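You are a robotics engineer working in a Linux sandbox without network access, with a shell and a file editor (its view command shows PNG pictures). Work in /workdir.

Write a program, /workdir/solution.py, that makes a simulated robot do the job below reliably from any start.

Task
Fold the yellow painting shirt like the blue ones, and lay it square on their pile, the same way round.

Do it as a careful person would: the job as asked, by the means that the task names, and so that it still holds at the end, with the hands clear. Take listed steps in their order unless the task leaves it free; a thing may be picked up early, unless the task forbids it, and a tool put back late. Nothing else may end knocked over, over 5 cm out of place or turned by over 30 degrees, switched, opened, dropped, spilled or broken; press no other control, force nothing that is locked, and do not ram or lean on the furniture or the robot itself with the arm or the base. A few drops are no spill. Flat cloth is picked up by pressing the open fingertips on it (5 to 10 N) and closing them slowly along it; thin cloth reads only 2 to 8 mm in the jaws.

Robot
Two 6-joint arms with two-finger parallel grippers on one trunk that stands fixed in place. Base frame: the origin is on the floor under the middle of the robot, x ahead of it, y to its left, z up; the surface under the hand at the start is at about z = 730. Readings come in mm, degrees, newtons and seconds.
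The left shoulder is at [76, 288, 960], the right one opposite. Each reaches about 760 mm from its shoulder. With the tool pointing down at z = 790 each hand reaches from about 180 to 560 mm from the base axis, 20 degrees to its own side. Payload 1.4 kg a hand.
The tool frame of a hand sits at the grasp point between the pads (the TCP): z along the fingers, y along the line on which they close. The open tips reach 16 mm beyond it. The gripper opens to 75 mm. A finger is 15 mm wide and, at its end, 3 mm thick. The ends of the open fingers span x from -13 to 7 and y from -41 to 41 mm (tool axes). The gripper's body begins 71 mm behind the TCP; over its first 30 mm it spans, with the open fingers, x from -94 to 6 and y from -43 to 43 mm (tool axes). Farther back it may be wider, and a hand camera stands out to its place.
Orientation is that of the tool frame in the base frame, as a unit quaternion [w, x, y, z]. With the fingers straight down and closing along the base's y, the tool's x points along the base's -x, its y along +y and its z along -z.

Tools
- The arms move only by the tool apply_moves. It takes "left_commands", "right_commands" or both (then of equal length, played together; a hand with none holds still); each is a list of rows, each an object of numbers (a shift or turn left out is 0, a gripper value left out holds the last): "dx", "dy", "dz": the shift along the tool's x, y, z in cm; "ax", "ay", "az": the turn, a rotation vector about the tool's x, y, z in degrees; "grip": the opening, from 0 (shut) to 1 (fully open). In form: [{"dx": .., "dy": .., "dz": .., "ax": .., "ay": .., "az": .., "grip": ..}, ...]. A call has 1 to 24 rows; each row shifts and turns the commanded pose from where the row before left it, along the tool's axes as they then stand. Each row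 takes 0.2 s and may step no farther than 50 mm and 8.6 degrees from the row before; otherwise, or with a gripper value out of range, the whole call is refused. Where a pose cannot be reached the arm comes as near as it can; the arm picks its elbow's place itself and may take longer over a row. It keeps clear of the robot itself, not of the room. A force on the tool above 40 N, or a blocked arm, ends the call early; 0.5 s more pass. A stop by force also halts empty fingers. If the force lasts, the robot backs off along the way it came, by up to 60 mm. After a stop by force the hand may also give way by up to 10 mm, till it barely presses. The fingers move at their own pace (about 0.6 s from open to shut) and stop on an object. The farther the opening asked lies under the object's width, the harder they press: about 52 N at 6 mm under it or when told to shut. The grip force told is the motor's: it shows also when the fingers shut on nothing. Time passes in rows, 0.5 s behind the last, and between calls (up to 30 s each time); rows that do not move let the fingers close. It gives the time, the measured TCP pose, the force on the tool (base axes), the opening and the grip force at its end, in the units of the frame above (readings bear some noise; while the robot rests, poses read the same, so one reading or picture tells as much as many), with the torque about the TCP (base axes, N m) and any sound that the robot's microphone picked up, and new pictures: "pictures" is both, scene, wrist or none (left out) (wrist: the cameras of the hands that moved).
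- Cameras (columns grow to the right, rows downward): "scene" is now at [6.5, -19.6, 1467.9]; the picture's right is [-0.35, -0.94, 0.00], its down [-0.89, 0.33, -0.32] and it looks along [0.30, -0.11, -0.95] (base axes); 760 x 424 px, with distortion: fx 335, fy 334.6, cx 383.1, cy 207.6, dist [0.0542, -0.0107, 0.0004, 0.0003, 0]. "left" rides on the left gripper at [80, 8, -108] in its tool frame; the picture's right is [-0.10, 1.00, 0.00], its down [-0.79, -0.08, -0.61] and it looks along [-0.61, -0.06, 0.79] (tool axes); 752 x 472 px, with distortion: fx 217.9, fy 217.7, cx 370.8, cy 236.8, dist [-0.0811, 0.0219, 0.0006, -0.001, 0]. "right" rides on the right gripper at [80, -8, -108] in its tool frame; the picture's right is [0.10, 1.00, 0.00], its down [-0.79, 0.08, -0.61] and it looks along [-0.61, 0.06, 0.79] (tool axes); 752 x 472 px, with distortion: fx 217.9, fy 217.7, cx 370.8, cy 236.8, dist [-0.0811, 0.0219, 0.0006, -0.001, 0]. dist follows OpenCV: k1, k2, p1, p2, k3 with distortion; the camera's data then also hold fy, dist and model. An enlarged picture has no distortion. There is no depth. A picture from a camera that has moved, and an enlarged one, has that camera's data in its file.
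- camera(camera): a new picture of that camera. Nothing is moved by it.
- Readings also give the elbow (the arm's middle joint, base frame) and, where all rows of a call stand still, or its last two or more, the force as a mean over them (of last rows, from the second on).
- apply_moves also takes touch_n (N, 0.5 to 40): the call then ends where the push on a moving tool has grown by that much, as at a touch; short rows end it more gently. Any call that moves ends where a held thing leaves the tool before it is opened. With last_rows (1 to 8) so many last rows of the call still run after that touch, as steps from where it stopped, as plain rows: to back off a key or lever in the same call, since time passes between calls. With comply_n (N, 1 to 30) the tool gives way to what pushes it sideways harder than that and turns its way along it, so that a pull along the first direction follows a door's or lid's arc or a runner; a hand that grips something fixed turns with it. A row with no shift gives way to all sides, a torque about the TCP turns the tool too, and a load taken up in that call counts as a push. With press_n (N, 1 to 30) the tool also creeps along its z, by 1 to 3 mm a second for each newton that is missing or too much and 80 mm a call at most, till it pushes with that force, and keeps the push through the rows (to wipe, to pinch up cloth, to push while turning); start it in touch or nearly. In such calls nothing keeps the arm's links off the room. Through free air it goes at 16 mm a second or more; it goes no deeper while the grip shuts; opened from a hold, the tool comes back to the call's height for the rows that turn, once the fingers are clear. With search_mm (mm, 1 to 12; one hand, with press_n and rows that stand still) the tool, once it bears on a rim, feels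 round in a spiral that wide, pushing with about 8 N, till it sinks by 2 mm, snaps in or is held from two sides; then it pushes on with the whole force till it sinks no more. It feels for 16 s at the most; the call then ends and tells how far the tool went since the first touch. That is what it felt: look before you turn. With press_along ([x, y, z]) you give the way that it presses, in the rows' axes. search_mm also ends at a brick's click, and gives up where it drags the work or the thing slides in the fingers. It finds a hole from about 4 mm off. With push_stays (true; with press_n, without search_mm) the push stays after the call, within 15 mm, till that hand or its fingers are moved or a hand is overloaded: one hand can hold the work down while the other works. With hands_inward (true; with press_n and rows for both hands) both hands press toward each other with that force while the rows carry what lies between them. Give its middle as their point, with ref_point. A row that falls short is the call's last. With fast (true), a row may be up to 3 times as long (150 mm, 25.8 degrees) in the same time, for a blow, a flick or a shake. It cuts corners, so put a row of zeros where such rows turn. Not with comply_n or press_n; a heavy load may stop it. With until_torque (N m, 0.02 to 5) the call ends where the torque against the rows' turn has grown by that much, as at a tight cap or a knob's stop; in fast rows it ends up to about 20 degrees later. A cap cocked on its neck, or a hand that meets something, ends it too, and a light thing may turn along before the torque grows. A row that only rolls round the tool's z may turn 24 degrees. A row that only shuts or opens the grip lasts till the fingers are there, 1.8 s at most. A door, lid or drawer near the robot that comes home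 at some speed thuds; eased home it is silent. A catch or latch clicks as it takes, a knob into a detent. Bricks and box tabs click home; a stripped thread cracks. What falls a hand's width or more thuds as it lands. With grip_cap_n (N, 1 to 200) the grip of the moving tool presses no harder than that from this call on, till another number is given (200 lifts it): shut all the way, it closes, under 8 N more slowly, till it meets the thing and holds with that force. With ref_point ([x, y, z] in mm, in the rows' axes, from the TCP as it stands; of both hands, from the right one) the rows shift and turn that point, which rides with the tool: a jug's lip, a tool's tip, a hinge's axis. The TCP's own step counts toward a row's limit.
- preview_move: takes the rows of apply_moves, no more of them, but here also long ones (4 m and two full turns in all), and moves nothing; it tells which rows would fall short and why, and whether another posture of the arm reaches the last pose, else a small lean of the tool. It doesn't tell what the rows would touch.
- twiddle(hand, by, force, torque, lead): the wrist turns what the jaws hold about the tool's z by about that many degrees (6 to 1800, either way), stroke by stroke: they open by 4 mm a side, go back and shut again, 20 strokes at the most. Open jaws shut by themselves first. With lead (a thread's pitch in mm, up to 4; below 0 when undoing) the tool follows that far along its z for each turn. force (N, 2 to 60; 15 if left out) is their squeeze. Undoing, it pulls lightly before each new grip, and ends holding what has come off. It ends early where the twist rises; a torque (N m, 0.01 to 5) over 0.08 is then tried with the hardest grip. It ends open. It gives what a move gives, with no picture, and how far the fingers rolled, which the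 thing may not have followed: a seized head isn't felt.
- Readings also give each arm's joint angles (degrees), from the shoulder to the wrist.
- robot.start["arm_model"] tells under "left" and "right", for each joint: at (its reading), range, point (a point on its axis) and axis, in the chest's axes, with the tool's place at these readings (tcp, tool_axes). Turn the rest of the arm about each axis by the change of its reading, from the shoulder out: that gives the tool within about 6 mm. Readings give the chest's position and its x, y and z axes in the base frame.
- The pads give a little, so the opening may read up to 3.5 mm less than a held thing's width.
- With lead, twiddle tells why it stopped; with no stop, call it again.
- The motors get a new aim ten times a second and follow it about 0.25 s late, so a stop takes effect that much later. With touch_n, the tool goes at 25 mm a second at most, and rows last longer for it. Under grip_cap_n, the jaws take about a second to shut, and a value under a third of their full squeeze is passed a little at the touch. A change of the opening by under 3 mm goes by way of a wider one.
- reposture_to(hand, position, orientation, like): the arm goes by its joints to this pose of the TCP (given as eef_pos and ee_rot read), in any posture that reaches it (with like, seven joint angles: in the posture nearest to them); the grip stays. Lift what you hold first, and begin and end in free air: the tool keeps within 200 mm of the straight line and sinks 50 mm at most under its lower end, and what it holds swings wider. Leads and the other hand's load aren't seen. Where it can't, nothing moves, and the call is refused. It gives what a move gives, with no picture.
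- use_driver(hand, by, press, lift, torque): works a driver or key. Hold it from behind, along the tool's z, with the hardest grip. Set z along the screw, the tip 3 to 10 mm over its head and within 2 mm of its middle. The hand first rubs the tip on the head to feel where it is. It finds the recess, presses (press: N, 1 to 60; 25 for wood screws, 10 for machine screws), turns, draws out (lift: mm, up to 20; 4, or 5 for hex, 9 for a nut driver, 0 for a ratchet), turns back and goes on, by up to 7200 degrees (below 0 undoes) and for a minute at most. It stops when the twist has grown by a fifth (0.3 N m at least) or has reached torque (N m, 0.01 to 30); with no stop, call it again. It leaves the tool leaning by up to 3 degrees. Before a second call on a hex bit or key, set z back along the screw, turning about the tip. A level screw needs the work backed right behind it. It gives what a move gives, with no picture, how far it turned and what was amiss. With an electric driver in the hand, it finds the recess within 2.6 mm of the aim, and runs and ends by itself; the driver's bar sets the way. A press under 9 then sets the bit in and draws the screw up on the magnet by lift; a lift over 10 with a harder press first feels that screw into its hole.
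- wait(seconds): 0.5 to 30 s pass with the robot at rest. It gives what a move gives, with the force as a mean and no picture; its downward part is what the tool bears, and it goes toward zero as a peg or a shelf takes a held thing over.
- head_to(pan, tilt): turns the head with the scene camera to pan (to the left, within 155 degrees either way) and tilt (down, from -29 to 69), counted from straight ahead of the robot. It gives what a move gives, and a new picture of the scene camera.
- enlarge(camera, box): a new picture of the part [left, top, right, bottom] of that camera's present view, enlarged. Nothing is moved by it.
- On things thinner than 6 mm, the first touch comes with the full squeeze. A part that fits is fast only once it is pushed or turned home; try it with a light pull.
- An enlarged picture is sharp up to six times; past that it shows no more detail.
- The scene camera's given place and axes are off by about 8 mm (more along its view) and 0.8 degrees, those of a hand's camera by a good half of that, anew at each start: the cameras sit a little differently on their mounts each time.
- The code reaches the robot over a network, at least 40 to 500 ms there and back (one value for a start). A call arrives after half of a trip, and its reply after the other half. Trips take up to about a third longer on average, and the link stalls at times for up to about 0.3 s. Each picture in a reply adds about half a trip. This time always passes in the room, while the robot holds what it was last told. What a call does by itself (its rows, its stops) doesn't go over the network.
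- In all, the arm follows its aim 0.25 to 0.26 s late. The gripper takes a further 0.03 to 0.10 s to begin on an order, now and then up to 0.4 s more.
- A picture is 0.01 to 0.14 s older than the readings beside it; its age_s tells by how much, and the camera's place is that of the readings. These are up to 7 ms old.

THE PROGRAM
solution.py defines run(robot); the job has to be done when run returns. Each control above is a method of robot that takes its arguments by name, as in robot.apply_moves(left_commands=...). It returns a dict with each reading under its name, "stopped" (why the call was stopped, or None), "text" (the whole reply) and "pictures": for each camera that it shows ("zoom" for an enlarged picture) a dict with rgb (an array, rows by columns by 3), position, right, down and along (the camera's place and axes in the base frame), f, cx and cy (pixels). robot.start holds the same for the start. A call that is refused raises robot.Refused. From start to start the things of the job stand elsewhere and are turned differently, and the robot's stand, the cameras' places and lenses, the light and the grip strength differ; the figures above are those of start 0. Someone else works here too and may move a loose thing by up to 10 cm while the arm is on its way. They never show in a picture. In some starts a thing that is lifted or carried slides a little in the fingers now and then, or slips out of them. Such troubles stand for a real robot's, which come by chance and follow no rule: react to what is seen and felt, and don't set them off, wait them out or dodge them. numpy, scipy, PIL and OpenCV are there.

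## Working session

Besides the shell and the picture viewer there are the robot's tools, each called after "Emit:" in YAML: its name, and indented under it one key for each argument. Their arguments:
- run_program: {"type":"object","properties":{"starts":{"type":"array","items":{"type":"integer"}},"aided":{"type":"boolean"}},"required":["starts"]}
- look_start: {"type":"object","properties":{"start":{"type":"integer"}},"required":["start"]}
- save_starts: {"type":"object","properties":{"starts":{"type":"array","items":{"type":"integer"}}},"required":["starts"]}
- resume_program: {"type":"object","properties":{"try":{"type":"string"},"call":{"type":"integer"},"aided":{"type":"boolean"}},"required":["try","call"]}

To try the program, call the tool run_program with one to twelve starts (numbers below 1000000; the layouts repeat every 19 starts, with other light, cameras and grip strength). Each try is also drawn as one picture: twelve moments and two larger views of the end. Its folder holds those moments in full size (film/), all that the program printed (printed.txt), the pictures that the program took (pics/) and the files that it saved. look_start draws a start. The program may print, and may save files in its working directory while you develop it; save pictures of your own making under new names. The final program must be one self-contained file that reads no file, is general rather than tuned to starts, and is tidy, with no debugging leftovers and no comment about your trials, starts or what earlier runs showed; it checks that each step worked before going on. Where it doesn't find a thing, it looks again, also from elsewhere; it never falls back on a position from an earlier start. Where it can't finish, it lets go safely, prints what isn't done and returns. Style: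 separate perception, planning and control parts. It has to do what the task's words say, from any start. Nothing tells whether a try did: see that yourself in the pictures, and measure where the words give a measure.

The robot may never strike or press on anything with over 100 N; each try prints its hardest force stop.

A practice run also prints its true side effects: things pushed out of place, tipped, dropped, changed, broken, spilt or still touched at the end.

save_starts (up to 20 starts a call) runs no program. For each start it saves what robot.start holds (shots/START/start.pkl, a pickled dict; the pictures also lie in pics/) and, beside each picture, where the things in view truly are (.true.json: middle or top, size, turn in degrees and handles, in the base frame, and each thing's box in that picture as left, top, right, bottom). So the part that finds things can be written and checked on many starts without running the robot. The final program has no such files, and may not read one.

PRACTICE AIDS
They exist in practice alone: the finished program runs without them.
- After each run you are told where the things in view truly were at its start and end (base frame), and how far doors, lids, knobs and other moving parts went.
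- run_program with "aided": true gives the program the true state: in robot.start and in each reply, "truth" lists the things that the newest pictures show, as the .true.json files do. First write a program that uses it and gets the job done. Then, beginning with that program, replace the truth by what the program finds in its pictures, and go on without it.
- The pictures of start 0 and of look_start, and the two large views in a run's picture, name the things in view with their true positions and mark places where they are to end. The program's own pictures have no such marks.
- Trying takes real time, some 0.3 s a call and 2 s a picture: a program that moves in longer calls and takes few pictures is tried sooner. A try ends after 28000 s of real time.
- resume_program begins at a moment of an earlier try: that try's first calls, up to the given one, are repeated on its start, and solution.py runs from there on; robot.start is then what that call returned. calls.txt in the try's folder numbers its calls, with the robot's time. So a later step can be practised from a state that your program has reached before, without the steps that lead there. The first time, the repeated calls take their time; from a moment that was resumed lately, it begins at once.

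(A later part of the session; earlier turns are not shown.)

```bash
cd /workdir; cat src/c_planning.py
```

```text
# ======================================================================================
# Planning: the arms
# ======================================================================================

ARM_BASE = {LEFT: np.array([60.0, 300, 960]), RIGHT: np.array([60.0, -300, 960])}
UPPER_ARM, FOREARM, FOREARM_CRANK = 264.0, np.hypot(245, 60), np.arctan2(60, 245)
JOINT_STIFFNESS = np.array([90e3, 90e3, 90e3, 25e3, 25e3, 25e3])  # N mm per radian
UP = np.array([0, 0, 1.0])

# Balls that cover the gripper's body, the wrist and the camera (tool axes), and the radii along the arm.
TOOL_BALLS = np.array([[-12, 28, -86, 20], [-12, -28, -86, 20], [-76, 28, -86, 20], [-76, -28, -86, 20],
                       [-44, 0, -125, 28], [-44, 0, -166, 30], [35, 0, -115, 12], [87, 0, -117, 27]], float)
RADII = np.r_[TOOL_BALLS[:, 3], 40, 55, 42, 30, 32, 46, 26, 28]

# The leans a hand may choose from: toward its yaw, and to the left of that.
LEANS = np.array([(a, b) for a in range(-44, 85, 4) for b in range(-56, 57, 4) if np.hypot(a - 18, b) <= 67], float)
LEFTMOST_Y = 480


@dataclass
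class Key:
    """A place for the fingertips. The hand is turned by yaw and would like its tips to lean so."""
    tip: np.ndarray
    yaw: float
    lean: np.ndarray = field(default_factory=lambda: np.zeros(2))
    firmness: float = 1.0
    level: bool = False

    def shifted(self, shift):
        return replace(self, tip=self.tip + shift)

    def raised(self, height):
        return self.shifted(height * UP)

    def toward(self, other, share):
        return Key(self.tip + share * (other.tip - self.tip), self.yaw + share * (other.yaw - self.yaw),
                   self.lean + share * (other.lean - self.lean), min(self.firmness, other.firmness))


PARKED = {LEFT: Key(at((270, 360), 965), 0), RIGHT: Key(at((160, -540), 965), -60)}


def tool_axes(yaw, leans):
    """Fingers down and turned by yaw, then with their tips leant by each of the leans."""
    upright = Rotation.from_euler("z", yaw, degrees=True).as_matrix() @ np.diag([-1.0, 1, -1])
    return Rotation.from_rotvec(np.asarray(leans) @ [[0, -1, 0], [1, 0, 0]], degrees=True).as_matrix() @ upright


def key_of(pose):
    fingers = pose.axes[:, 2]
    lean = fingers[:2] * np.degrees(np.arccos(min(1, -fingers[2]))) / max(np.hypot(*fingers[:2]), 1e-9)
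    turned = tool_axes(0, lean).T @ pose.axes
    return Key(pose.tip, heading_of((turned[0, 0], -turned[1, 0])), lean)


class Postures:
    """How an arm stands with its tips at one point, for each of several tool orientations."""

    def __init__(self, hand, tip, axes):
        axes = axes.reshape(-1, 3, 3)
        base, fingers, tcp = ARM_BASE[hand], axes[:, :, 2], tip - axes @ TIP_IN_TOOL
        wrist = tcp - 166.3 * fingers - 44 * axes[:, :, 0]
        radius = np.linalg.norm((wrist - base)[:, :2], axis=1, keepdims=True)
        ahead = (wrist - base) * [1, 1, 0] / radius
        across = np.cross(UP, ahead)

        def dot(a, b):
            return (a * b).sum(1, keepdims=True)

        pitch = np.arctan2(-fingers[:, 2:], dot(fingers, ahead))
        wrist_axis = ahead * np.sin(pitch) + UP * np.cos(pitch)
        out, up = radius - 20 - 74 * np.cos(pitch), (wrist - base)[:, 2:] + 74 * np.sin(pitch)
        span = np.clip(np.hypot(out, up), 20, UPPER_ARM + FOREARM - 0.01)
        lift = np.arctan2(out, up) - np.arccos((UPPER_ARM ** 2 + span ** 2 - FOREARM ** 2) / (2 * UPPER_ARM * span))
        bend = np.arccos((span ** 2 - UPPER_ARM ** 2 - FOREARM ** 2) / (2 * UPPER_ARM * FOREARM))
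        angles = np.degrees(np.hstack([
            lift, bend + FOREARM_CRANK, pitch - lift - bend - FOREARM_CRANK + np.pi / 2,
            np.arcsin(np.clip(dot(fingers, across), -1, 1)),
            np.arctan2(dot(axes[:, :, 1], wrist_axis), -dot(axes[:, :, 0], wrist_axis))]))
        stretch = (np.degrees(bend) - 16) / 2 - abs(np.hypot(out, up) - span) / 3
        self.margin = np.hstack([angles - [-88, 2, -88, -88, -118], [118, 175, 88, 88, 118] - angles, stretch]).min(1)

        shoulder = base + 20 * ahead
        elbow = shoulder + UPPER_ARM * (ahead * np.sin(lift) + UP * np.cos(lift))
        knuckle = shoulder + ahead * out + UP * up
        forearm = [elbow + share * (knuckle - elbow) for share in np.linspace(0, 1, 5)]
        self.joint_points = np.stack([base + 0 * wrist, shoulder, elbow, knuckle, wrist, wrist], 1)
        self.joint_axes = np.stack([UP + 0 * wrist, across, across, across, wrist_axis, fingers], 1)
        self.balls = np.concatenate([
            tcp[:, None] + TOOL_BALLS[:, :3] @ axes.transpose(0, 2, 1),
            np.stack([(shoulder + elbow) / 2, *forearm, wrist + 60 * wrist_axis,
                      (wrist + knuckle) / 2 + 70 * wrist_axis], 1)], 1)


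@dataclass
class HandError:
    """How far a hand truly is from where it reads: at its tips, in its wrist joints, and in its camera's place."""
    hand: str
    tip: np.ndarray = field(default_factory=lambda: np.zeros(3))
    wrist: np.ndarray = field(default_factory=lambda: np.zeros(3))
    camera: np.ndarray = None
    sightings: int = 0

    def turn(self, pose, sign=1):
        wrist_axes = Postures(self.hand, pose.tip, pose.axes).joint_axes[:, 3:]
        return Rotation.from_rotvec(sign * self.wrist @ wrist_axes).as_matrix().reshape(pose.axes.shape)

    def as_true(self, read):
        return Pose(read.tip + self.tip, self.turn(read) @ read.axes)

    def as_read(self, true):
        return Pose(true.tip - self.tip, self.turn(true, -1) @ true.axes)

    def learn(self, read, true):
        wrist_axes = Postures(self.hand, read.tip, read.axes).joint_axes[0, 3:]
        wrist = np.linalg.solve(wrist_axes.T, Rotation.from_matrix(true.axes @ read.axes.T).as_rotvec())
        self.sightings += 1
        self.tip, self.wrist = true.tip - read.tip, self.wrist + (wrist - self.wrist) / self.sightings


@dataclass
class Room:
    """What is known that bears on the hands' ways."""
    errors: dict
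    pile: Rectangle = None


def pushing(hand, pose, force):
    """The pose to ask for so that the soft arm stands at this pose and pushes down with this force."""
    arm = Postures(hand, pose.tip, pose.axes)
    levers = np.cross(arm.joint_axes[0], pose.tip - arm.joint_points[0])
    turns = -force * levers[:, 2] / JOINT_STIFFNESS
    return Pose(pose.tip + turns @ levers, Rotation.from_rotvec(turns @ arm.joint_axes[0]).as_matrix() @ pose.axes)


def sight_blockers(hand, pose, opening, own_camera):
    """Balls round the parts of an arm that may stand in a camera's view."""
    parts = np.array([(x, side * (opening / 2 + y), z, radius) for side in (1, -1) for x, y, z, radius in
                      ((-3, 2, 8, 13), (-3, 3, -8, 16), (-3, 6, -26, 21), (-3, 8, -48, 26),
                       (-20, 25 - opening / 2, -86, 38))] + [(-44, 0, -130, 42)], float)
    gripper = np.c_[pose.tcp + parts[:, :3] @ pose.axes.T, parts[:, 3]]
    if own_camera:
        return gripper
    return np.vstack([gripper, np.c_[Postures(hand, pose.tip, pose.axes).balls[0], RADII]]) + [0, 0, 0, 15]


def crowding(room, wanted, scale):
    return 100 * (np.maximum(wanted - room, 0) / scale) ** 2


class Choices:
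    """The ways in which a hand can stand at a key, and what each costs."""

    def __init__(self, hand, key, room):
        own_axes = Frame(np.zeros(2), key.yaw).axes
        self.leans = LEANS @ own_axes
        if key.level:
            self.leans = self.leans[LEANS[:, 1] == 0] + (key.lean @ own_axes[1]) * own_axes[1]
        true, pile = Pose(key.tip, tool_axes(key.yaw, self.leans)), room.pile
        read = room.errors[hand].as_read(true)
        arm = Postures(hand, true.tip, true.axes)
        self.balls = balls = arm.balls
        off_plate = np.linalg.norm(balls - np.clip(balls, PLATE[0] * [1, 1, 0], PLATE[1]), axis=2)
        off_table = balls[..., 2] - TABLE_Z
        if pile is not None:
            beside = np.maximum(abs(pile.to_own(balls[..., :2])) - [pile.length / 2, pile.width / 2], 0)
            off_table = np.minimum(off_table, np.hypot(np.linalg.norm(beside, axis=2), balls[..., 2] - PILE_TOP))
        self.costs = (crowding(np.minimum(arm.margin, Postures(hand, read.tip, read.axes).margin), 12, 2)
                      + crowding((off_plate - RADII).min(1), 28, 4) + crowding((off_table - RADII).min(1), 22, 4)
                      + crowding(LEFTMOST_Y - (balls[..., 1] + RADII).max(1), 20, 10)
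                      + 0.2 * key.firmness * ((self.leans - key.lean) ** 2).sum(1))


def arms_crowding(balls, other_balls):
    """What it costs that each of several postures comes near one of the other arm."""
    gaps = np.linalg.norm(balls[:, :, None] - other_balls, axis=3) - RADII[:, None] - RADII
    return crowding(gaps.min((1, 2)), 36, 6)


def easiest_pair(options, room):
    """Of (key, extra cost) options for each hand, the two that go best together; and their cost."""
    stances = []
    for hand in BOTH:
        found = []
        for key, extra in options[hand]:
            choice = Choices(hand, key, room)
            found += [(cost + extra, replace(key, lean=lean), balls)
                      for cost, lean, balls in zip(choice.costs, choice.leans, choice.balls)]
        stances.append(sorted(found, key=lambda stance: stance[0])[:160])
    costs, keys, balls = zip(*stances[0])
    costs, balls = np.array(costs), np.array(balls)
    totals = np.array([costs + cost + 3 * arms_crowding(balls, other) for cost, _, other in stances[1]])
    right, left = np.unravel_index(totals.argmin(), totals.shape)
    return {LEFT: keys[left], RIGHT: stances[1][right][1]}, float(totals.min())


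def cheapest_chain(choices, first_lean, other_balls):
    """One choice for each key, so that the hand is at ease, clear of the other arm and turns smoothly."""
    total, before, trail = np.zeros(1), first_lean[None], []
    for choice, other in zip(choices, other_balls):
        ways = total + 0.4 * ((choice.leans[:, None] - before) ** 2).sum(2)
        trail.append(ways.argmin(1))
        total, before = ways.min(1) + choice.costs + arms_crowding(choice.balls, other), choice.leans
    chain = [total.argmin()]
    for back in trail[:0:-1]:
        chain.append(back[chain[-1]])
    return chain[::-1]


def choose_poses(now, keys, room):
    """For each moving hand its poses: where it is now, then at each of the keys."""
    moving = list(keys[0])
    choices = {hand: [Choices(hand, key[hand], room) for key in keys] for hand in moving}
    balls = {hand: [choice.balls[choice.costs.argmin()] for choice in choices[hand]] if hand in moving
             else [Postures(hand, now[hand].tip, now[hand].axes).balls[0]] * len(keys) for hand in BOTH}
    poses = {}
    for hand in moving * len(moving):
        chain = cheapest_chain(choices[hand], key_of(now[hand]).lean, balls[RIGHT if hand == LEFT else LEFT])
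        balls[hand] = [choice.balls[i] for choice, i in zip(choices[hand], chain)]
        poses[hand] = [now[hand]] + [Pose(key[hand].tip, tool_axes(key[hand].yaw, choice.leans[i]))
                                     for key, choice, i in zip(keys, choices[hand], chain)]
    return poses


def plan_route(now, keys, room):
    """Poses close together along the straight lines from key to key."""
    last, dense = {hand: replace(key_of(now[hand]), firmness=np.inf) for hand in keys[0]}, []
    for key in keys:
        parts = 1 + int(max(max(np.linalg.norm(key[hand].tip - last[hand].tip) / 45,
                                abs(key[hand].yaw - last[hand].yaw) / 16) for hand in key))
        dense += [{hand: last[hand].toward(key[hand], i / parts) for hand in key} for i in range(1, parts)] + [key]
        last = key
    return choose_poses(now, dense, room)


def rows_for(poses, stride, turn_stride):
    """The rows that lead the hands evenly through their poses, at most a stride (mm) in each."""
    turns = {hand: Rotation.from_matrix([pose.axes for pose in way]) for hand, way in poses.items()}
    spans = [np.linalg.norm(np.diff([pose.tip for pose in way], axis=0), axis=1) / stride for way in poses.values()]
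    spans += [np.degrees((turn[:-1].inv() * turn[1:]).magnitude()) / turn_stride for turn in turns.values()]
    clock = np.r_[0, np.cumsum(np.max(spans, 0) + 1e-3)]
    ticks = np.linspace(0, clock[-1], int(np.ceil(clock[-1])) + 1)
    rows = {}
    for hand, way in poses.items():
        turn = Slerp(clock, turns[hand])(ticks)
        tips = np.array([np.interp(ticks, clock, part) for part in np.transpose([pose.tip for pose in way])]).T
        shifts = turn[:-1].inv().apply(np.diff(tips - turn.apply(TIP_IN_TOOL), axis=0)) / 10
        steps = np.c_[shifts, (turn[:-1].inv() * turn[1:]).as_rotvec(degrees=True)]
        rows[hand] = [dict(zip(("dx", "dy", "dz", "ax", "ay", "az"), map(float, step))) for step in steps]
    return rows


# ======================================================================================
# Planning: the folds
# ======================================================================================

TWISTS = range(-40, 41, 8)   # how far the jaws may stand askew to a fold
RELEASE_LEAN = 30


def grip_options(tip, yaw):
    return [(Key(tip, yaw + twist, level=True), twist ** 2) for twist in TWISTS]


HEM_GRIPS, SHOULDER_GRIPS = (26, 36, 46), (399, 389, 379)   # where the hands may take the fold, from the hem
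FIRST_FOLD_PLACE = Frame(np.array([585.0, 30]), -97)
LAY_OUT = ((-360, 335), (-290, 258), (-200, 170), (-90, 80), (-30, 35), (0, 14))
CARRY_TWIST = 8


class FirstFold:
    """The shirt is lifted by its right fold line and laid out face down, with that side on top."""

    def __init__(self, shirt, room):
        self.shirt = shirt
        self.strokes = {hand: at(10 * unit(FIRST_FOLD_PLACE.heading + 90), 0) for hand in BOTH}
        self.grips, self.cost = easiest_pair({
            hand: [(Key(at(shirt.to_base((along, -FOLD_LINE)), CLOTH_Z), shirt.heading + twist, level=True),
                    0.3 * twist ** 2 + (along - places[0]) ** 2) for along in places for twist in TWISTS]
            for hand, places in ((LEFT, HEM_GRIPS), (RIGHT, SHOULDER_GRIPS))}, room)

    def bar(self, middle, height, heading):
        """Both hands with the fold taut between them."""
        half = np.linalg.norm(self.grips[LEFT].tip - self.grips[RIGHT].tip) / 2
        twists = {hand: key.yaw - self.shirt.heading for hand, key in self.grips.items()}
        twists = {LEFT: twists[LEFT] / 2, RIGHT: max(twists[RIGHT] / 2, CARRY_TWIST)}
        nearest = np.interp(height, (220, 320), PLATE[1, 0] + np.array([58, 20]))
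        middle = np.maximum(middle, (nearest + half * abs(unit(heading)[0]), -np.inf))
        return {hand: Key(at(middle + end * half * unit(heading), CLOTH_Z + height), heading + twists[hand])
                for hand, end in zip(BOTH, (-1, 1))}

    def lift(self):
        first = np.mean([key.tip[:2] for key in self.grips.values()], 0)
        last = FIRST_FOLD_PLACE.to_base((0, LAY_OUT[0][0]))
        return [self.bar(first + share * (last - first), height,
                         self.shirt.heading + share * (FIRST_FOLD_PLACE.heading - self.shirt.heading))
                for share, height in ((0.08, 58), (0.3, 148), (0.62, 268), (0.95, 368), (1, 368))]

    def lay(self):
        return [self.bar(FIRST_FOLD_PLACE.to_base((0, distance)), height, FIRST_FOLD_PLACE.heading)
                for distance, height in LAY_OUT]


FLAP_CORNERS = {LEFT: (-1, -1), RIGHT: (0.15, -1)}   # the ways in which hem corner and sleeve tip stand out
FLAP_INSETS = {LEFT: (24, 17), RIGHT: (-5, 23)}
FLAP_YAWS = {LEFT: 0, RIGHT: 180}
FLAP_ENDS = {LEFT: (-74, 12), RIGHT: (-8, 18)}   # where they are set down: across, and how high
FLAP_ARCHES = {LEFT: 26, RIGHT: 80}
FLAP_STROKES = {LEFT: (0, 42), RIGHT: (0, 42)}


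class SecondFold:
    """The other side is taken by hem and sleeve and turned over onto the back."""

    def __init__(self, shirt, outline, room):
        self.shirt = shirt
        self.strokes = {hand: at(FLAP_STROKES[hand] @ shirt.axes, 0) for hand in BOTH}
        rim = shirt.to_own(outline)
        self.places = {hand: rim[(rim @ FLAP_CORNERS[hand]).argmax()] + FLAP_INSETS[hand] for hand in BOTH}
        self.grips, _ = easiest_pair({
            hand: grip_options(at(shirt.to_base(place), CLOTH_Z), shirt.heading + FLAP_YAWS[hand])
            for hand, place in self.places.items()}, room)

    def turned(self, hand, angle):
        (along, first), (last, height) = self.places[hand], FLAP_ENDS[hand]
        share = (1 - unit(angle)[0]) / 2
        place = self.shirt.to_base((along, first + share * (last - first)))
        return Key(at(place, CLOTH_Z + height + FLAP_ARCHES[hand] * unit(angle)[1]), self.grips[hand].yaw,
                   -RELEASE_LEAN * share * self.shirt.axes[1])

    def lay(self):
        return [{hand: self.turned(hand, angle) for hand in BOTH} for angle in range(30, 181, 15)]


SIDES = {LEFT: -1, RIGHT: 1}   # of the strip, which lies with its collar to the robot's right
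COLLAR_INSETS = {LEFT: (-36, -7), RIGHT: (-38, 12)}   # from the collar's points to the grips
SHOULDER_YAWS = {LEFT: (85, 95), RIGHT: (138, 138)}   # as the shoulders are taken, and as they are laid down
SHOULDER_STROKES = {LEFT: (-30, -8), RIGHT: (-28, 16)}
SHOULDER_SPREAD = 5
PACKET_END_Y = 110   # the strip is first drawn along till its hem is here, in reach of both hands
DRAW_SLACK = 27
CROSS_WAY = ((230, 130), (130, 130), (50, 85), (-16, 28))   # from the hem, and how high
CROSS_LEAN = 40


class CrossFold:
    """The strip is taken by its shoulders and its upper half turned over onto the lower."""

    def __init__(self, strip, outline, room):
        self.hem = hem = Frame(strip.to_base((-strip.length / 2, 0)), strip.heading)
        self.strokes = {hand: at(SHOULDER_STROKES[hand] @ hem.axes, 0) for hand in BOTH}
        rim = hem.to_own(outline)
        self.places = {}
        for hand, side in SIDES.items():
            half = rim[side * rim[:, 1] > 30]
            self.places[hand] = half[half[:, 0] > half[:, 0].max() - 2].mean(0) + COLLAR_INSETS[hand]
        self.grips, _ = easiest_pair({
            hand: grip_options(at(hem.to_base(place), CLOTH_Z + 2), hem.heading + SHOULDER_YAWS[hand][0])
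            for hand, place in self.places.items()}, room)

    def turned(self, hand, along, height, share):
        (first, last), grip = SHOULDER_YAWS[hand], self.grips[hand]
        place = self.hem.to_base((along, self.places[hand][1] + SIDES[hand] * SHOULDER_SPREAD))
        return Key(at(place, CLOTH_Z + height), grip.yaw + share * (last - first),
                   grip.lean + share * CROSS_LEAN * self.hem.axes[0])

    def lay(self):
        drawn = max(0, self.hem.origin[1] - PACKET_END_Y)
        middle = np.mean([place[0] for place in self.places.values()])
        draw = [{hand: self.turned(hand, place[0] + farther, height, 0) for hand, place in self.places.items()}
                for farther, height in ((0, 45), (drawn - DRAW_SLACK, 110))]
        return draw + [{hand: self.turned(hand, drawn + along + middle - place[0], height, share)
                        for hand, place in self.places.items()}
                       for (along, height), share in zip(CROSS_WAY, (0.3, 0.7, 1, 1))]


SPINE_INSET = (20, 22)   # from the packet's fold and from its sides
SPINE_YAWS = {LEFT: -110, RIGHT: -42}
TOW_LEAN = 20
PLACE_BIAS = (4, 0)   # from the pile's middle to the packet's, which settles toward the hands when let go
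# The left hand's way in to its last place: beyond it, to its left, how high, and the packet's turn.
TOW_CURVE = ((95, 58, 100, 60), (82, 34, 102, 45), (68, 17, 102, 30), (53, 6, 98, 15), (38, 0, 90, 0), (20, 0, 78, 0))
END_HEIGHT = 68


class Tow:
    """The packet is taken by its fold, drawn low over the table and in a curve up onto the pile."""

    def __init__(self, packet, room):
        self.packet = packet
        self.places = {hand: np.array([SPINE_INSET[0] - packet.length / 2, side * (SPINE_INSET[1] - packet.width / 2)])
                       for hand, side in SIDES.items()}
        self.grips, _ = easiest_pair({
            hand: grip_options(at(packet.to_base(place), CLOTH_Z + 5), packet.heading + SPINE_YAWS[hand])
            for hand, place in self.places.items()}, room)

    def hands(self, packet, height):
        """Where the hands are when they hold the packet at this place."""
        turn = Frame(np.zeros(2), packet.heading - self.packet.heading)
        return {hand: Key(at(packet.to_base(self.places[hand]), CLOTH_Z + height), grip.yaw + turn.heading,
                          turn.to_base(grip.lean) + TOW_LEAN * unit(packet.heading))
                for hand, grip in self.grips.items()}

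    def led_by_left(self, place, height, heading):
        return self.hands(Frame(Frame(place, heading).to_base(-self.places[LEFT]), heading), height)

    def goal(self, pile, short=0):
        """Where the packet is to lie on the pile, or this far short of that."""
        return replace(self.packet, origin=pile.to_base(np.add(PLACE_BIAS, (short, 0))), heading=pile.heading)

    def toward(self, pile):
        end = Frame(self.goal(pile).to_base(self.places[LEFT]), pile.heading)
        curve = [(end.to_base(place), height, end.heading + turn) for *place, height, turn in TOW_CURVE]
        first, (entry, _, heading) = self.grips[LEFT].tip[:2], curve[0]
        line = [(first + share * (entry - first), height, self.packet.heading + turned * (heading - self.packet.heading))
                for share, height, turned in ((0.1, 40, 0.1), (0.55, 88, 0.7))]
        return [self.led_by_left(*place) for place in line + curve]
```

```bash
cd /workdir; cat src/d_control.py
```

```text
# ======================================================================================
# Control: the robot
# ======================================================================================

FULL_OPENING = 75.0
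HEAD_TURNS = ((-8, 60), (-25, 62), (12, 56))
TABLE_AREA = ((200, -600), (740, 440))
HOVER = 70
WIGGLE = 0.12
FINGER_TOLERANCE = 5.5


class Rig:
    """The robot: what its hands were last told, what they read, and how far that is from the truth."""

    def __init__(self, robot):
        self.robot, self.reply = robot, robot.start
        self.told = {hand: self.read(hand) for hand in BOTH}
        self.adrift = set()   # the hands that fell short of what they were told
        self.scene = None
        self.scene_shift = np.zeros(3)
        self.errors = {hand: HandError(hand) for hand in BOTH}
        self.room = Room(self.errors)

    # ---- readings

    def read(self, hand):
        axes = Rotation.from_quat(np.roll(self.reply[hand + "_ee_rot"], -1)).as_matrix()
        return Pose(np.array(self.reply[hand + "_eef_pos"]) + axes @ TIP_IN_TOOL, axes)

    def opening(self, hand):
        return self.reply[hand + "_width"]

    def true(self, hand):
        return self.errors[hand].as_true(self.read(hand))

    def blockers(self, camera="scene"):
        return np.vstack([sight_blockers(hand, self.true(hand), self.opening(hand), hand == camera) for hand in BOTH])

    # ---- looking

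    def turn_head(self, pan, tilt):
        self.scene = View(self.robot.head_to(pan=pan, tilt=tilt)["pictures"]["scene"])

    def look(self, points):
        """An enlarged scene picture of the table round these points."""
        (x0, y0), (x1, y1) = np.min(points, 0), np.max(points, 0)
        corners = self.scene.pixels([(x, y, TABLE_Z + 20) for x in (x0, x1) for y in (y0, y1)])
        size = np.array(self.scene.rgb.shape[1::-1])
        box = np.r_[np.clip(corners.min(0) - 16, 0, size - 40), np.clip(corners.max(0) + 16, 40, size)]
        view = View(self.robot.enlarge(camera="scene", box=[int(edge) for edge in box])["pictures"]["zoom"])
        view.position += self.scene_shift
        return view

    def sight(self, hand, shape):
        """Learn from a hand's camera where that hand truly is beside a shape. Tells whether that worked."""
        view, read, error = View(self.robot.camera(camera=hand)["pictures"][hand]), self.read(hand), self.errors[hand]
        if error.camera is None and self.opening(hand) > 60:
            error.camera = camera_shift(view, read, self.opening(hand))
        if error.camera is not None:
            view.position += read.axes @ error.camera
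        guess, turn = error.as_true(read), error.turn(read)
        view.position, view.axes = guess.tip + turn @ (view.position - read.tip), view.axes @ turn.T
        doubt = FIRST_DOUBT if not error.sightings else FLAT_DOUBT if np.ptp(shape.heights) < 5 else THICK_DOUBT
        true, fitting = locate_hand(view, guess, shape, self.blockers(hand), doubt)
        if fitting > 0.6:
            error.learn(read, true)
        return fitting > 0.6

    # ---- moving

    def play(self, rows, fast=False):
        """Send rows for one hand or both. Gives None, or why they were stopped."""
        for first in range(0, len(next(iter(rows.values()))), 24):
            self.reply = self.robot.apply_moves(fast=fast, **{hand + "_commands": part[first:first + 24]
                                                   for hand, part in rows.items()})
            self.adrift |= {hand for hand in rows if hand + " hand out of reach" in self.reply["text"]}
            if self.reply["stopped"]:
                self.told.update({hand: self.read(hand) for hand in rows})
                return self.reply["stopped"]
        return None

    def go_through(self, poses, stride, opening=None, pushes=False):
        """Move through poses as read; each hand's list begins with the pose it was last told."""
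        fast = stride > 46
        rows = rows_for(poses, stride, 20 if fast else 7.5)
        if opening is not None:
            for part in rows.values():
                part[0]["grip"] = opening / FULL_OPENING
        self.told.update({hand: way[-1] for hand, way in poses.items()})
        hindrance = self.play(rows, fast)
        if hindrance:
            raise Trouble(hindrance)
        if self.adrift and not pushes:
            missed = max(np.linalg.norm(self.told[hand].tip - self.read(hand).tip) for hand in self.adrift)
            self.told.update({hand: self.read(hand) for hand in self.adrift})
            self.adrift = set()
            if missed > 35:
                raise Trouble("a place was out of reach")

    def route(self, keys):
        """The poses to ask for so that the true fingertips pass through keys."""
        ways = plan_route({hand: self.errors[hand].as_true(self.told[hand]) for hand in BOTH}, keys, self.room)
        return {hand: [self.told[hand], *map(self.errors[hand].as_read, way[1:])] for hand, way in ways.items()}

    def follow(self, keys, stride, opening=None):
        self.go_through(self.route(keys), stride, opening)

    def here(self, hand):
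        return key_of(self.errors[hand].as_true(self.told[hand]))

    def travel(self, goal, opening=None):
        """Move empty hands to a key, high over everything on the table."""
        keys = [{hand: self.here(hand).toward(key, share) for hand, key in goal.items()} for share in (0.03, 0.88)]
        near_plate = min(k.tip[0] for key in keys for k in key.values()) < PLATE[1, 0] + 60
        height = PLATE[1, 2] + 45 if near_plate else PILE_TOP + 90
        keys = [{hand: replace(k, tip=np.maximum(k.tip, (PLATE[1, 0] + 60, -np.inf, height))) for hand, k in key.items()}
                for key in keys]
        self.follow(keys + [goal], 46, opening)

    def park(self):
        away = {hand: key for hand, key in PARKED.items() if np.linalg.norm(self.here(hand).tip - key.tip) > 25}
        if away:
            self.travel(away)

    def settle(self, keys):
        """Ask for as much more as the soft arms have stayed behind these keys."""
        lags = {hand: np.clip(key.tip - self.true(hand).tip, -15, 15) for hand, key in keys.items()}
        if max(map(np.linalg.norm, lags.values())) > 5:
            self.go_through({hand: [self.told[hand], replace(self.told[hand], tip=self.told[hand].tip + 0.8 * lag)]
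                             for hand, lag in lags.items()}, 10)

    # ---- gripping

    def touch(self, grips, opening):
        """Set the open fingertips lightly on the cloth, level. Gives the poses aimed at."""
        ways = self.route([{hand: key.raised(height) for hand, key in grips.items()} for height in (24, 0)])
        aims = {hand: way[-1] for hand, way in ways.items()}
        for hand, aim in aims.items():
            ways[hand][-2:] = [Pose(aim.tip + 24 * UP, aim.axes), aim, pushing(hand, Pose(aim.tip - 3 * UP, aim.axes), 3)]
        self.go_through(ways, 13, opening, pushes=True)
        return aims

    def place_fingers(self, grips, shape, opening):
        """Touch the cloth, and again while a hand's camera shows its fingers off their place."""
        aims, keys = {}, grips
        for attempt in range(3):
            aims.update(self.touch(keys, opening))
            for hand in keys:
                self.errors[hand].tip[2] = grips[hand].tip[2] - self.read(hand).tip[2]
                self.sight(hand, shape)
            keys = {hand: grips[hand].shifted(at(aims[hand].tip - self.read(hand).tip, 0)) for hand in keys
                    if np.linalg.norm((self.true(hand).tip - grips[hand].tip)[:2]) > FINGER_TOLERANCE}
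            if not keys or attempt == 2:
                return aims
            self.rise({hand: aims[hand] for hand in keys}, 22)

    def rise(self, aims, height):
        self.go_through({hand: [self.told[hand], Pose(aim.tip + height * UP, aim.axes)] for hand, aim in aims.items()}, 25)

    def shut(self, aims, opening, force):
        """Push the fingertips on the cloth, close them slowly along it, and take the push off."""
        self.go_through({hand: [self.told[hand], pushing(hand, Pose(at(aim.tip, self.read(hand).tip[2]), aim.axes), force)]
                         for hand, aim in aims.items()}, 12, pushes=True)
        rows = [{"grip": float(grip), "dz": WIGGLE * (-1) ** i}
                for i, grip in enumerate(np.linspace(opening / FULL_OPENING, 0, 5)[1:])]
        if self.play({hand: rows for hand in aims}):
            self.play({hand: [{"grip": 0.0}] for hand in aims})
        self.rise(aims, 12)

    def pinch(self, grips, shape, opening, thinnest):
        """Pinch up cloth at each grip; a hand that got too little tries again, wider and harder."""
        for attempt in range(4):
            wide = opening + 5 * attempt
            self.shut(self.place_fingers(grips, shape, wide), wide, 7 + attempt)
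            grips = {hand: key for hand, key in grips.items() if self.opening(hand) < thinnest - 0.2 * attempt}
            if not grips:
                return
        raise Trouble("the cloth could not be pinched up")

    def carry(self, keys, stride):
        self.follow(keys, stride)
        if min(self.opening(hand) for hand in keys[0]) < 0.5:
            raise Trouble("the cloth slipped out of the fingers")

    def let_go(self, strokes, opening=28):
        """Open the jaws while they stroke the cloth's edge outward, and draw them off."""
        self.follow([{hand: replace(self.here(hand).shifted(stroke), firmness=10) for hand, stroke in strokes.items()}],
                    max(20, *map(np.linalg.norm, strokes.values())) / 5, opening)
        ways_out = {}
        for hand, stroke in strokes.items():
            back = -self.true(hand).axes[:, 2]
            ways_out[hand] = back if back @ stroke > -0.3 * np.linalg.norm(stroke) else UP
        self.follow([{hand: replace(self.here(hand).shifted(back * way + height * UP), firmness=3)
                      for hand, way in ways_out.items()} for back, height in ((22, 4), (35, 22), (45, 60))], 20)


# ======================================================================================
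# Control: the job
# ======================================================================================

# For each stage: how wide the jaws open to pinch, and the least that they must then hold.
PINCHES = {OPEN: (38, 2.1), HALF_FOLDED: (30, 1.2), STRIP: (38, 2.1), PACKET: (46, 2.5)}
FLAP_RELEASE = 28
MOST_HOLDS = 9


class Job:
    def __init__(self, robot):
        self.rig = Rig(robot)
        self.blue = None

    # ---- looking

    def find_pile(self, view):
        """Note where the pile is, if all of it shows in this view."""
        rig, blue = self.rig, find_cloth(view, BLUE_HUE, PILE_HEIGHTS)
        if blue is not None and blue.area > 30e3:
            self.blue = find_cloth(rig.look(blue.outline), BLUE_HUE, PILE_HEIGHTS) or blue
            rig.room.pile = fit_rectangle(self.blue, 0)

    def survey(self):
        """Clear the view and find the pile and the shirt, with the head turned elsewhere if need be."""
        rig = self.rig
        rig.park()
        for attempt, (pan, tilt) in enumerate(HEAD_TURNS):
            if attempt or rig.scene is None:
                rig.turn_head(pan, tilt)
            view = rig.look(TABLE_AREA)
            if self.blue is None:
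                self.find_pile(view)
            seen = find_cloth(view, YELLOW_HUE, RIM_HEIGHTS[OPEN])
            shirt = seen and self.blue and recognise_shirt(rig.look(seen.outline), rig.blockers(), rig.room.pile)
            if shirt:
                return shirt
        return None

    def calibrate(self, shirt):
        """Correct the scene camera's place by the open shirt's size, and by where the hands see it."""
        rig, camera = self.rig, self.rig.scene
        shift = camera.axes[2] * (camera.position[2] - CLOTH_Z) * (1 / shirt.scale - 1) / camera.axes[2, 2]
        shirt = self.shift_scene(shift, shirt)
        middle = shirt.frame.to_base((150, 0))
        rig.travel({hand: Key(at((350, middle[1] / 2 + y), 880), 0) for hand, y in zip(BOTH, (110, -110))}, FULL_OPENING)
        if not all([rig.sight(hand, shirt.shape) for hand in BOTH]):
            raise Trouble("a hand's camera did not find the shirt")
        shift = at(-np.mean([error.tip for error in rig.errors.values()], 0), 0)
        for error in rig.errors.values():
            error.tip = error.tip + shift
        return self.shift_scene(shift, shirt)

    def shift_scene(self, shift, shirt):
        rig = self.rig
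        rig.scene_shift += shift
        shirt.view.position += shift
        rig.room.pile.origin += shift[:2]
        return recognise_shirt(shirt.view, shirt.balls, rig.room.pile) or shirt

    # ---- the holds

    def take(self, grips, shirt):
        rig = self.rig
        opening, thinnest = PINCHES[shirt.stage]
        rig.travel({hand: key.raised(HOVER) for hand, key in grips.items()}, opening)
        if has_moved(rig.look(TABLE_AREA), shirt.shape):
            raise Trouble("the shirt was moved")
        rig.pinch(grips, shirt.shape, opening, thinnest)

    def fold_first_side(self, shirt):
        rig = self.rig
        if not all(error.sightings for error in rig.errors.values()):
            shirt = self.calibrate(shirt)
        plan = FirstFold(shirt.frame, rig.room)
        self.take(plan.grips, shirt)
        rig.carry(plan.lift(), 34)
        rig.carry(plan.lay(), 26)
        rig.let_go(plan.strokes)

    def fold_second_side(self, shirt):
        rig = self.rig
        plan = SecondFold(shirt.frame, shirt.shape.outline, rig.room)
        self.take(plan.grips, shirt)
        way = plan.lay()
        rig.carry(way, 26)
        rig.settle(way[-1])
        rig.let_go(plan.strokes, FLAP_RELEASE)

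    def fold_across(self, shirt):
        rig = self.rig
        plan = CrossFold(shirt.frame, shirt.shape.outline, rig.room)
        self.take(plan.grips, shirt)
        way = plan.lay()
        rig.carry(way, 26)
        rig.settle(way[-1])
        rig.let_go(plan.strokes)

    def stack(self, shirt):
        rig = self.rig
        self.find_pile(rig.look(TABLE_AREA))
        pile, before = rig.room.pile, replace(rig.errors[RIGHT])
        rig.travel({RIGHT: Key(at(pile.to_base((-20, -20)), 900), -40)}, FULL_OPENING)
        rig.sight(RIGHT, self.blue)
        error_at_pile, rig.errors[RIGHT] = rig.errors[RIGHT].tip, before
        plan = Tow(shirt.frame, rig.room)
        self.take(plan.grips, shirt)
        change = at(error_at_pile - rig.errors[RIGHT].tip, 0)
        for error in rig.errors.values():
            error.tip = error.tip + change
        way = plan.toward(pile)
        rig.carry(way, 22)
        rig.settle(way[-1])
        self.square_up(plan, pile)
        rig.let_go({hand: at(-10 * unit(pile.heading), 0) for hand in BOTH})

    def square_up(self, plan, pile):
        """Look how the packet trails, and draw it the last of the way so that it comes to lie square."""
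        rig, expected = self.rig, plan.goal(pile, TOW_CURVE[-1][0])
        view = rig.look(expected.surroundings(50))
        shape = find_cloth(view, YELLOW_HUE, RIM_HEIGHTS[STACKED])
        aim = plan.goal(pile)
        if shape is not None:
            rim = shape.open_rim(view, rig.blockers())
            seen = refit_rectangle(expected, rim[expected.to_own(rim)[:, 0] > -50])
            off = np.clip(expected.to_own(seen.origin) * (0.5, 1), (-10, -30), (10, 30))
            aim = Frame(aim.to_base(-off), aim.heading - np.clip(seen.heading - expected.heading, -12, 12))
        last = plan.hands(aim, END_HEIGHT)
        rig.carry([last], 8)
        rig.settle(last)

    def run(self):
        """Gives None when the shirt lies on the pile, else what is not done."""
        holds = {OPEN: self.fold_first_side, HALF_FOLDED: self.fold_second_side,
                 STRIP: self.fold_across, PACKET: self.stack}
        for _ in range(MOST_HOLDS):
            shirt = self.survey()
            if shirt is None:
                return "the pile or the shirt was not found, or the shirt lies crumpled"
            if shirt.stage == STACKED:
                return None
            holds[shirt.stage](shirt)
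        return f"the shirt is {shirt.stage}, and not on the pile"


def run(robot):
    undone = Job(robot).run()
    print("Not done: " + undone if undone else "Done: the shirt lies folded on the pile.")
```

```bash
cd /workdir; cat dev/tail.py; echo ------; cat dev/var.py; echo -----; cat dev/var21.py; echo ----; cat dev/seen.py dev/mod.py; ls runs; ls runs/022* | head -30
```

```text
# ---------------- development wrapper
np.set_printoptions(precision=1,suppress=True,linewidth=200)
_LOG=[]
def _log(*a): _LOG.append(' '.join(map(str,a)))
_HEM=[(174.5,-93.5),(185,96),(240.5,8.5),(258.5,13.5),(209,-4),(258,85.5),(198.5,-24),(189,70.5),(230,50.5),(187.5,108),(219,135.5),(212.5,54),(215,-93),(183,181),(241,28.5),(177.5,41.5),(274,91),(229.5,170),(249,53)]
class _Spy:
    def __init__(s,r): s.r=r;s.start=r.start;s.Refused=r.Refused;s.n=0;s.T=[]
    def __getattr__(s,name):
        def f(**k):
            import sys
            r=getattr(s.r,name)(**k);s.n+=1;fr=sys._getframe(1);tags=[]
            while fr and len(tags)<7: tags.append(fr.f_code.co_name);fr=fr.f_back
            tags=[t for t in tags if t not in('play','go_through','follow','run','<dictcomp>','<genexpr>','<listcomp>')][:2]
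            if name=='apply_moves':
                _log(s.n,'%.0fs'%r['t'],'/'.join(tags),*[f"| {h[0]} {np.round(r[h+'_eef_pos'])} F{np.round(r[h+'_contact_force'])} w{r[h+'_width']}" for h in BOTH if h+'_commands' in k])
                for l in r['text'].split('\n'):
                    if not l.startswith(('t:','left_','right_','chest','head pan','right joints','left joints','pictures','stops so far')): _log('      >',l[:200])
            if name=='enlarge':
                for t in r.get('truth',[]):
                    if 'yellow' in t['name']: s.T.append((s.n,t,[(u['centre'][:2],u['yaw']) for u in r['truth'] if 'folded' in u['name'] and u['centre'][2]>750]))
            return r
        return f
def _wrap(name,show):
    g=globals()[name]
    def f(*a,**k):
        r=g(*a,**k);_log('    ',name,show(r,*a));return r
    globals()[name]=f
_wrap('locate_hand',lambda r,v,g,*a:'%s %s q%.2f'%(r[0].tip-g.tip,Rotation.from_matrix(r[0].axes@g.axes.T).as_rotvec(degrees=True),r[1]))
_wrap('fit_rectangle',lambda r,s,*a:'%s %s h%.1f %.0fx%.0f'%('Y' if s.hue==YELLOW_HUE else 'B',r.origin,r.heading,r.length,r.width))
_wrap('fit_cut',lambda r,*a:'%s h%.1f s%.3f q%.2f'%(r[0].origin,r[0].heading,r[1],r[2]))
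_wrap('camera_shift',lambda r,*a:r)
_survey=Job.survey
_STATE=None
def _s(self,*a):
    global _STATE
    r=self.rig
    if _STATE:
        r.scene_shift=np.array(_STATE[0])
        for h,v in zip(BOTH,_STATE[1]): e=r.errors[h];e.tip,e.wrist,e.camera=map(np.array,v);e.sightings=3
        _STATE=None
    v=_survey(self,*a)
    try: _log('_STATE=',[r.scene_shift.round(1).tolist(),[[e.tip.round(1).tolist(),e.wrist.round(3).tolist(),e.camera.round(1).tolist()] for e in r.errors.values()]])
    except Exception: pass
    return v
Job.survey=_s
_SEEN=[];_sight=Rig.sight;_lh=locate_hand;_CUR={}
def _sg(self,hand,shape,pressed=None):
    _CUR.update(q=self.reply[hand+'_joint angles'],hand=hand,shape=shape,read=self.read(hand),pressed=pressed);return _sight(self,hand,shape)
def locate_hand(view,guess,shape,balls,doubt):
    r=_lh(view,guess,shape,balls,doubt);v=dict(view.__dict__);v['rgb']=cv2.imencode('.png',view.rgb)[1]
    _SEEN.append(dict(q=_CUR['q'],hand=_CUR['hand'],pressed=_CUR['pressed'],read=(_CUR['read'].tip,_CUR['read'].axes),view=v,guess=(guess.tip,guess.axes),shape=(shape.hue,shape.heights,[shape.outline],shape.holes),balls=balls,doubt=doubt));return r
Rig.sight=_sg
_pf=Rig.place_fingers
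def _pr(self,grips,*a):
    r=_pf(self,grips,*a);_log('     miss',*[(self.true(h).tip-k.tip)[:2] for h,k in grips.items()],'elbow',*[self.reply[h+'_joint angles'][3] for h in grips]);return r
Rig.place_fingers=_pr
_wrap('refit_rectangle',lambda r,g,rim:'%s h%.1f n%d'%(r.origin-g.origin,r.heading-g.heading,len(rim)))
_wrap('recognise_shirt',lambda r,*a:r and (r.stage,int(r.shape.area)))
_run=run
def run(robot):
    import pickle,traceback
    y=[t for t in robot.start.get('truth',[]) if 'yellow' in t['name']]
    if y:
        lay=int(np.linalg.norm(np.array(_HEM)-np.mean(y[0]['own_corners'][:2],0)[:2],axis=1).argmin());v=_VARIANTS.get(lay,{});globals().update(v);_log('layout',lay,v)
    spy=_Spy(robot)
    try: _run(spy)
    except Exception: _log(traceback.format_exc());print(traceback.format_exc()[-300:])
    finally:
        if hasattr(robot,'twiddle'): open('log.txt','w').write('\n'.join(_LOG)+'\n');pickle.dump(spy.T,open('truth.pkl','wb'));pickle.dump(_SEEN,open('seen.pkl','wb'))
------
_VARIANTS={}
def _cal(self):
    global FLAT_DOUBT
    rig=self.rig;shirt=self.calibrate(self.survey());FLAT_DOUBT=FIRST_DOUBT
    K=lambda x,y,z,yaw,a,b:Key(np.array([x,y,z],float),yaw,np.array([a,b],float),3)
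    P=[(K(260,-50,805,20,0,0),K(590,-60,805,10,25,5)),
       (K(580,200,830,-90,12,-6),K(560,-140,830,-85,4,0)),
       (K(400,220,805,-97,0,0),K(270,-30,805,83,0,0)),
       (K(480,220,805,-97,-20,2),K(500,-60,805,83,-7,9)),
       (K(406,-150,805,-12,35,-7),K(545,-160,805,41,12,10)),
       (K(406,-150,860,-12,35,-7),K(545,-160,860,41,12,10)),
       (K(406,-150,805,-12,35,-7),K(545,-160,805,41,12,10)),
       (K(401,-150,805,-47,22,-23),K(545,-160,805,68,7,19)),
       (K(430,110,820,0,20,-40),K(570,90,820,-30,35,22)),
       (K(436,-55,805,-22,33,-13),K(574,-55,805,46,17,17)),
       (K(350,110,880,0,0,0),K(350,-110,880,0,0,0)),
       (K(350,110,820,-70,0,0),K(350,-140,820,70,0,0)),
       (K(350,130,820,40,0,0),K(350,-130,820,-40,0,0))]
    for i,p in enumerate(P):
        g=dict(zip(BOTH,p))
        if i in(5,6,7,9,11,12): rig.follow([g],30)
        else: rig.travel(g,40)
        for h in BOTH: rig.sight(h,shirt.shape)
        if i in(0,6):
            a=rig.touch({h:replace(k,tip=at(k.tip,CLOTH_Z),level=True) for h,k in g.items()},38);rig.rise(a,40)
Job.run=_cal
-----
_A=dict(SHOULDER_YAWS={'left':(85,95),'right':(138,138)})
_B=dict(SHOULDER_YAWS={'left':(85,95),'right':(130,60)})
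_C=dict(SHOULDER_YAWS={'left':(50,125),'right':(138,70)},COLLAR_INSETS={'left':(-36,-12),'right':(-38,12)})
_D=dict(SHOULDER_YAWS={'left':(70,110),'right':(165,110)},COLLAR_INSETS={'left':(-34,-4),'right':(-36,12)})
_a={}
_b=dict(FLAP_ENDS={'left':(-74,12),'right':(22,45)},FLAP_ARCHES={'left':26,'right':60},FLAP_RELEASE=40)
_c=dict(FLAP_STROKES={'left':(0,42),'right':(-22,44)},FLAP_INSETS={'left':(24,17),'right':(-8,22)},FLAP_YAWS={'left':0,'right':165})
_VARIANTS={1:{**_A,**_b},2:{**_B,**_c},3:{**_C,**_a},4:{**_D,**_b},7:{**_A,**_c},8:{**_B,**_a},10:{**_C,**_b},14:{**_D,**_c},16:{**_B,**_b},18:{**_C,**_c},13:{**_B,**_b},9:{**_A,**_a}}
----
import sys;sys.path.insert(0,'/workdir/dev')
from mod import M
import numpy as np,pickle,cv2
from scipy.spatial.transform import Rotation as R
np.set_printoptions(precision=1,suppress=True,linewidth=200)
def seen(d):
    for s in pickle.load(open(d+'/seen.pkl','rb')):
        v=M.View.__new__(M.View);v.__dict__.update(s['view']);v.rgb=cv2.imdecode(v.rgb,1);s['view']=v;s['guess']=M.Pose(*s['guess']);s['read']=M.Pose(*s['read']);s['shape']=M.Shape(*s['shape']);yield s
import sys,types,json,pickle,glob,numpy as np
M=types.ModuleType('sol');sys.modules['sol']=M
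exec(''.join(open(f'/workdir/src/{f}.py').read() for f in('a_head','b_perception','c_planning','d_control')),M.__dict__)
np.set_printoptions(precision=0,suppress=True,linewidth=200)
def lay(st):
    T=json.load(open(f'/workdir/shots/{st}/pics/000_scene.true.json'))['things']
    return [t for t in T if 'yellow' in t['name']][0],[t for t in T if 'folded' in t['name']]
002_start1
003_start0
004_start3
005_start3
005_start4
005_start8
006_start11
006_start18
006_start3
006_start4
006_start6
006_start8
007_start1
007_start10
007_start11
007_start18
007_start3
007_start4
007_start6
007_start8
008_start11
008_start12
008_start18
008_start2
008_start3
008_start4
009_start1
009_start2
010_start1
010_start2
010_start3
010_start4
011_start1
011_start2
011_start3
012_start0
012_start13
012_start17
012_start3
012_start5
012_start8
013_start12
013_start13
013_start17
013_start3
013_start5
013_start8
014_start3
015_start0
016_start0
016_start13
016_start16
016_start17
016_start3
016_start8
017_start19
017_start20
017_start21
017_start23
017_start25
017_start26
018_start19
018_start22
018_start24
018_start26
018_start32
018_start35
019_start26
020_start26
020_start38
020_start39
020_start40
020_start43
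020_start48
020_start51
020_start52
020_start53
020_start55
021_start58
021_start59
021_start60
021_start61
021_start64
021_start65
021_start66
021_start67
021_start70
021_start71
021_start73
021_start75
022_start52
022_start53
022_start58
022_start59
022_start60
022_start61
022_start65
022_start75
runs/022_start52:
calls.txt
film
film.png
log.txt
pics
printed.txt
seen.pkl
solution.py
truth.pkl

runs/022_start53:
calls.txt
film
film.png
log.txt
pics
printed.txt
seen.pkl
solution.py
truth.pkl

runs/022_start58:
calls.txt
film
film.png
log.txt
pics
printed.txt
seen.pkl
```

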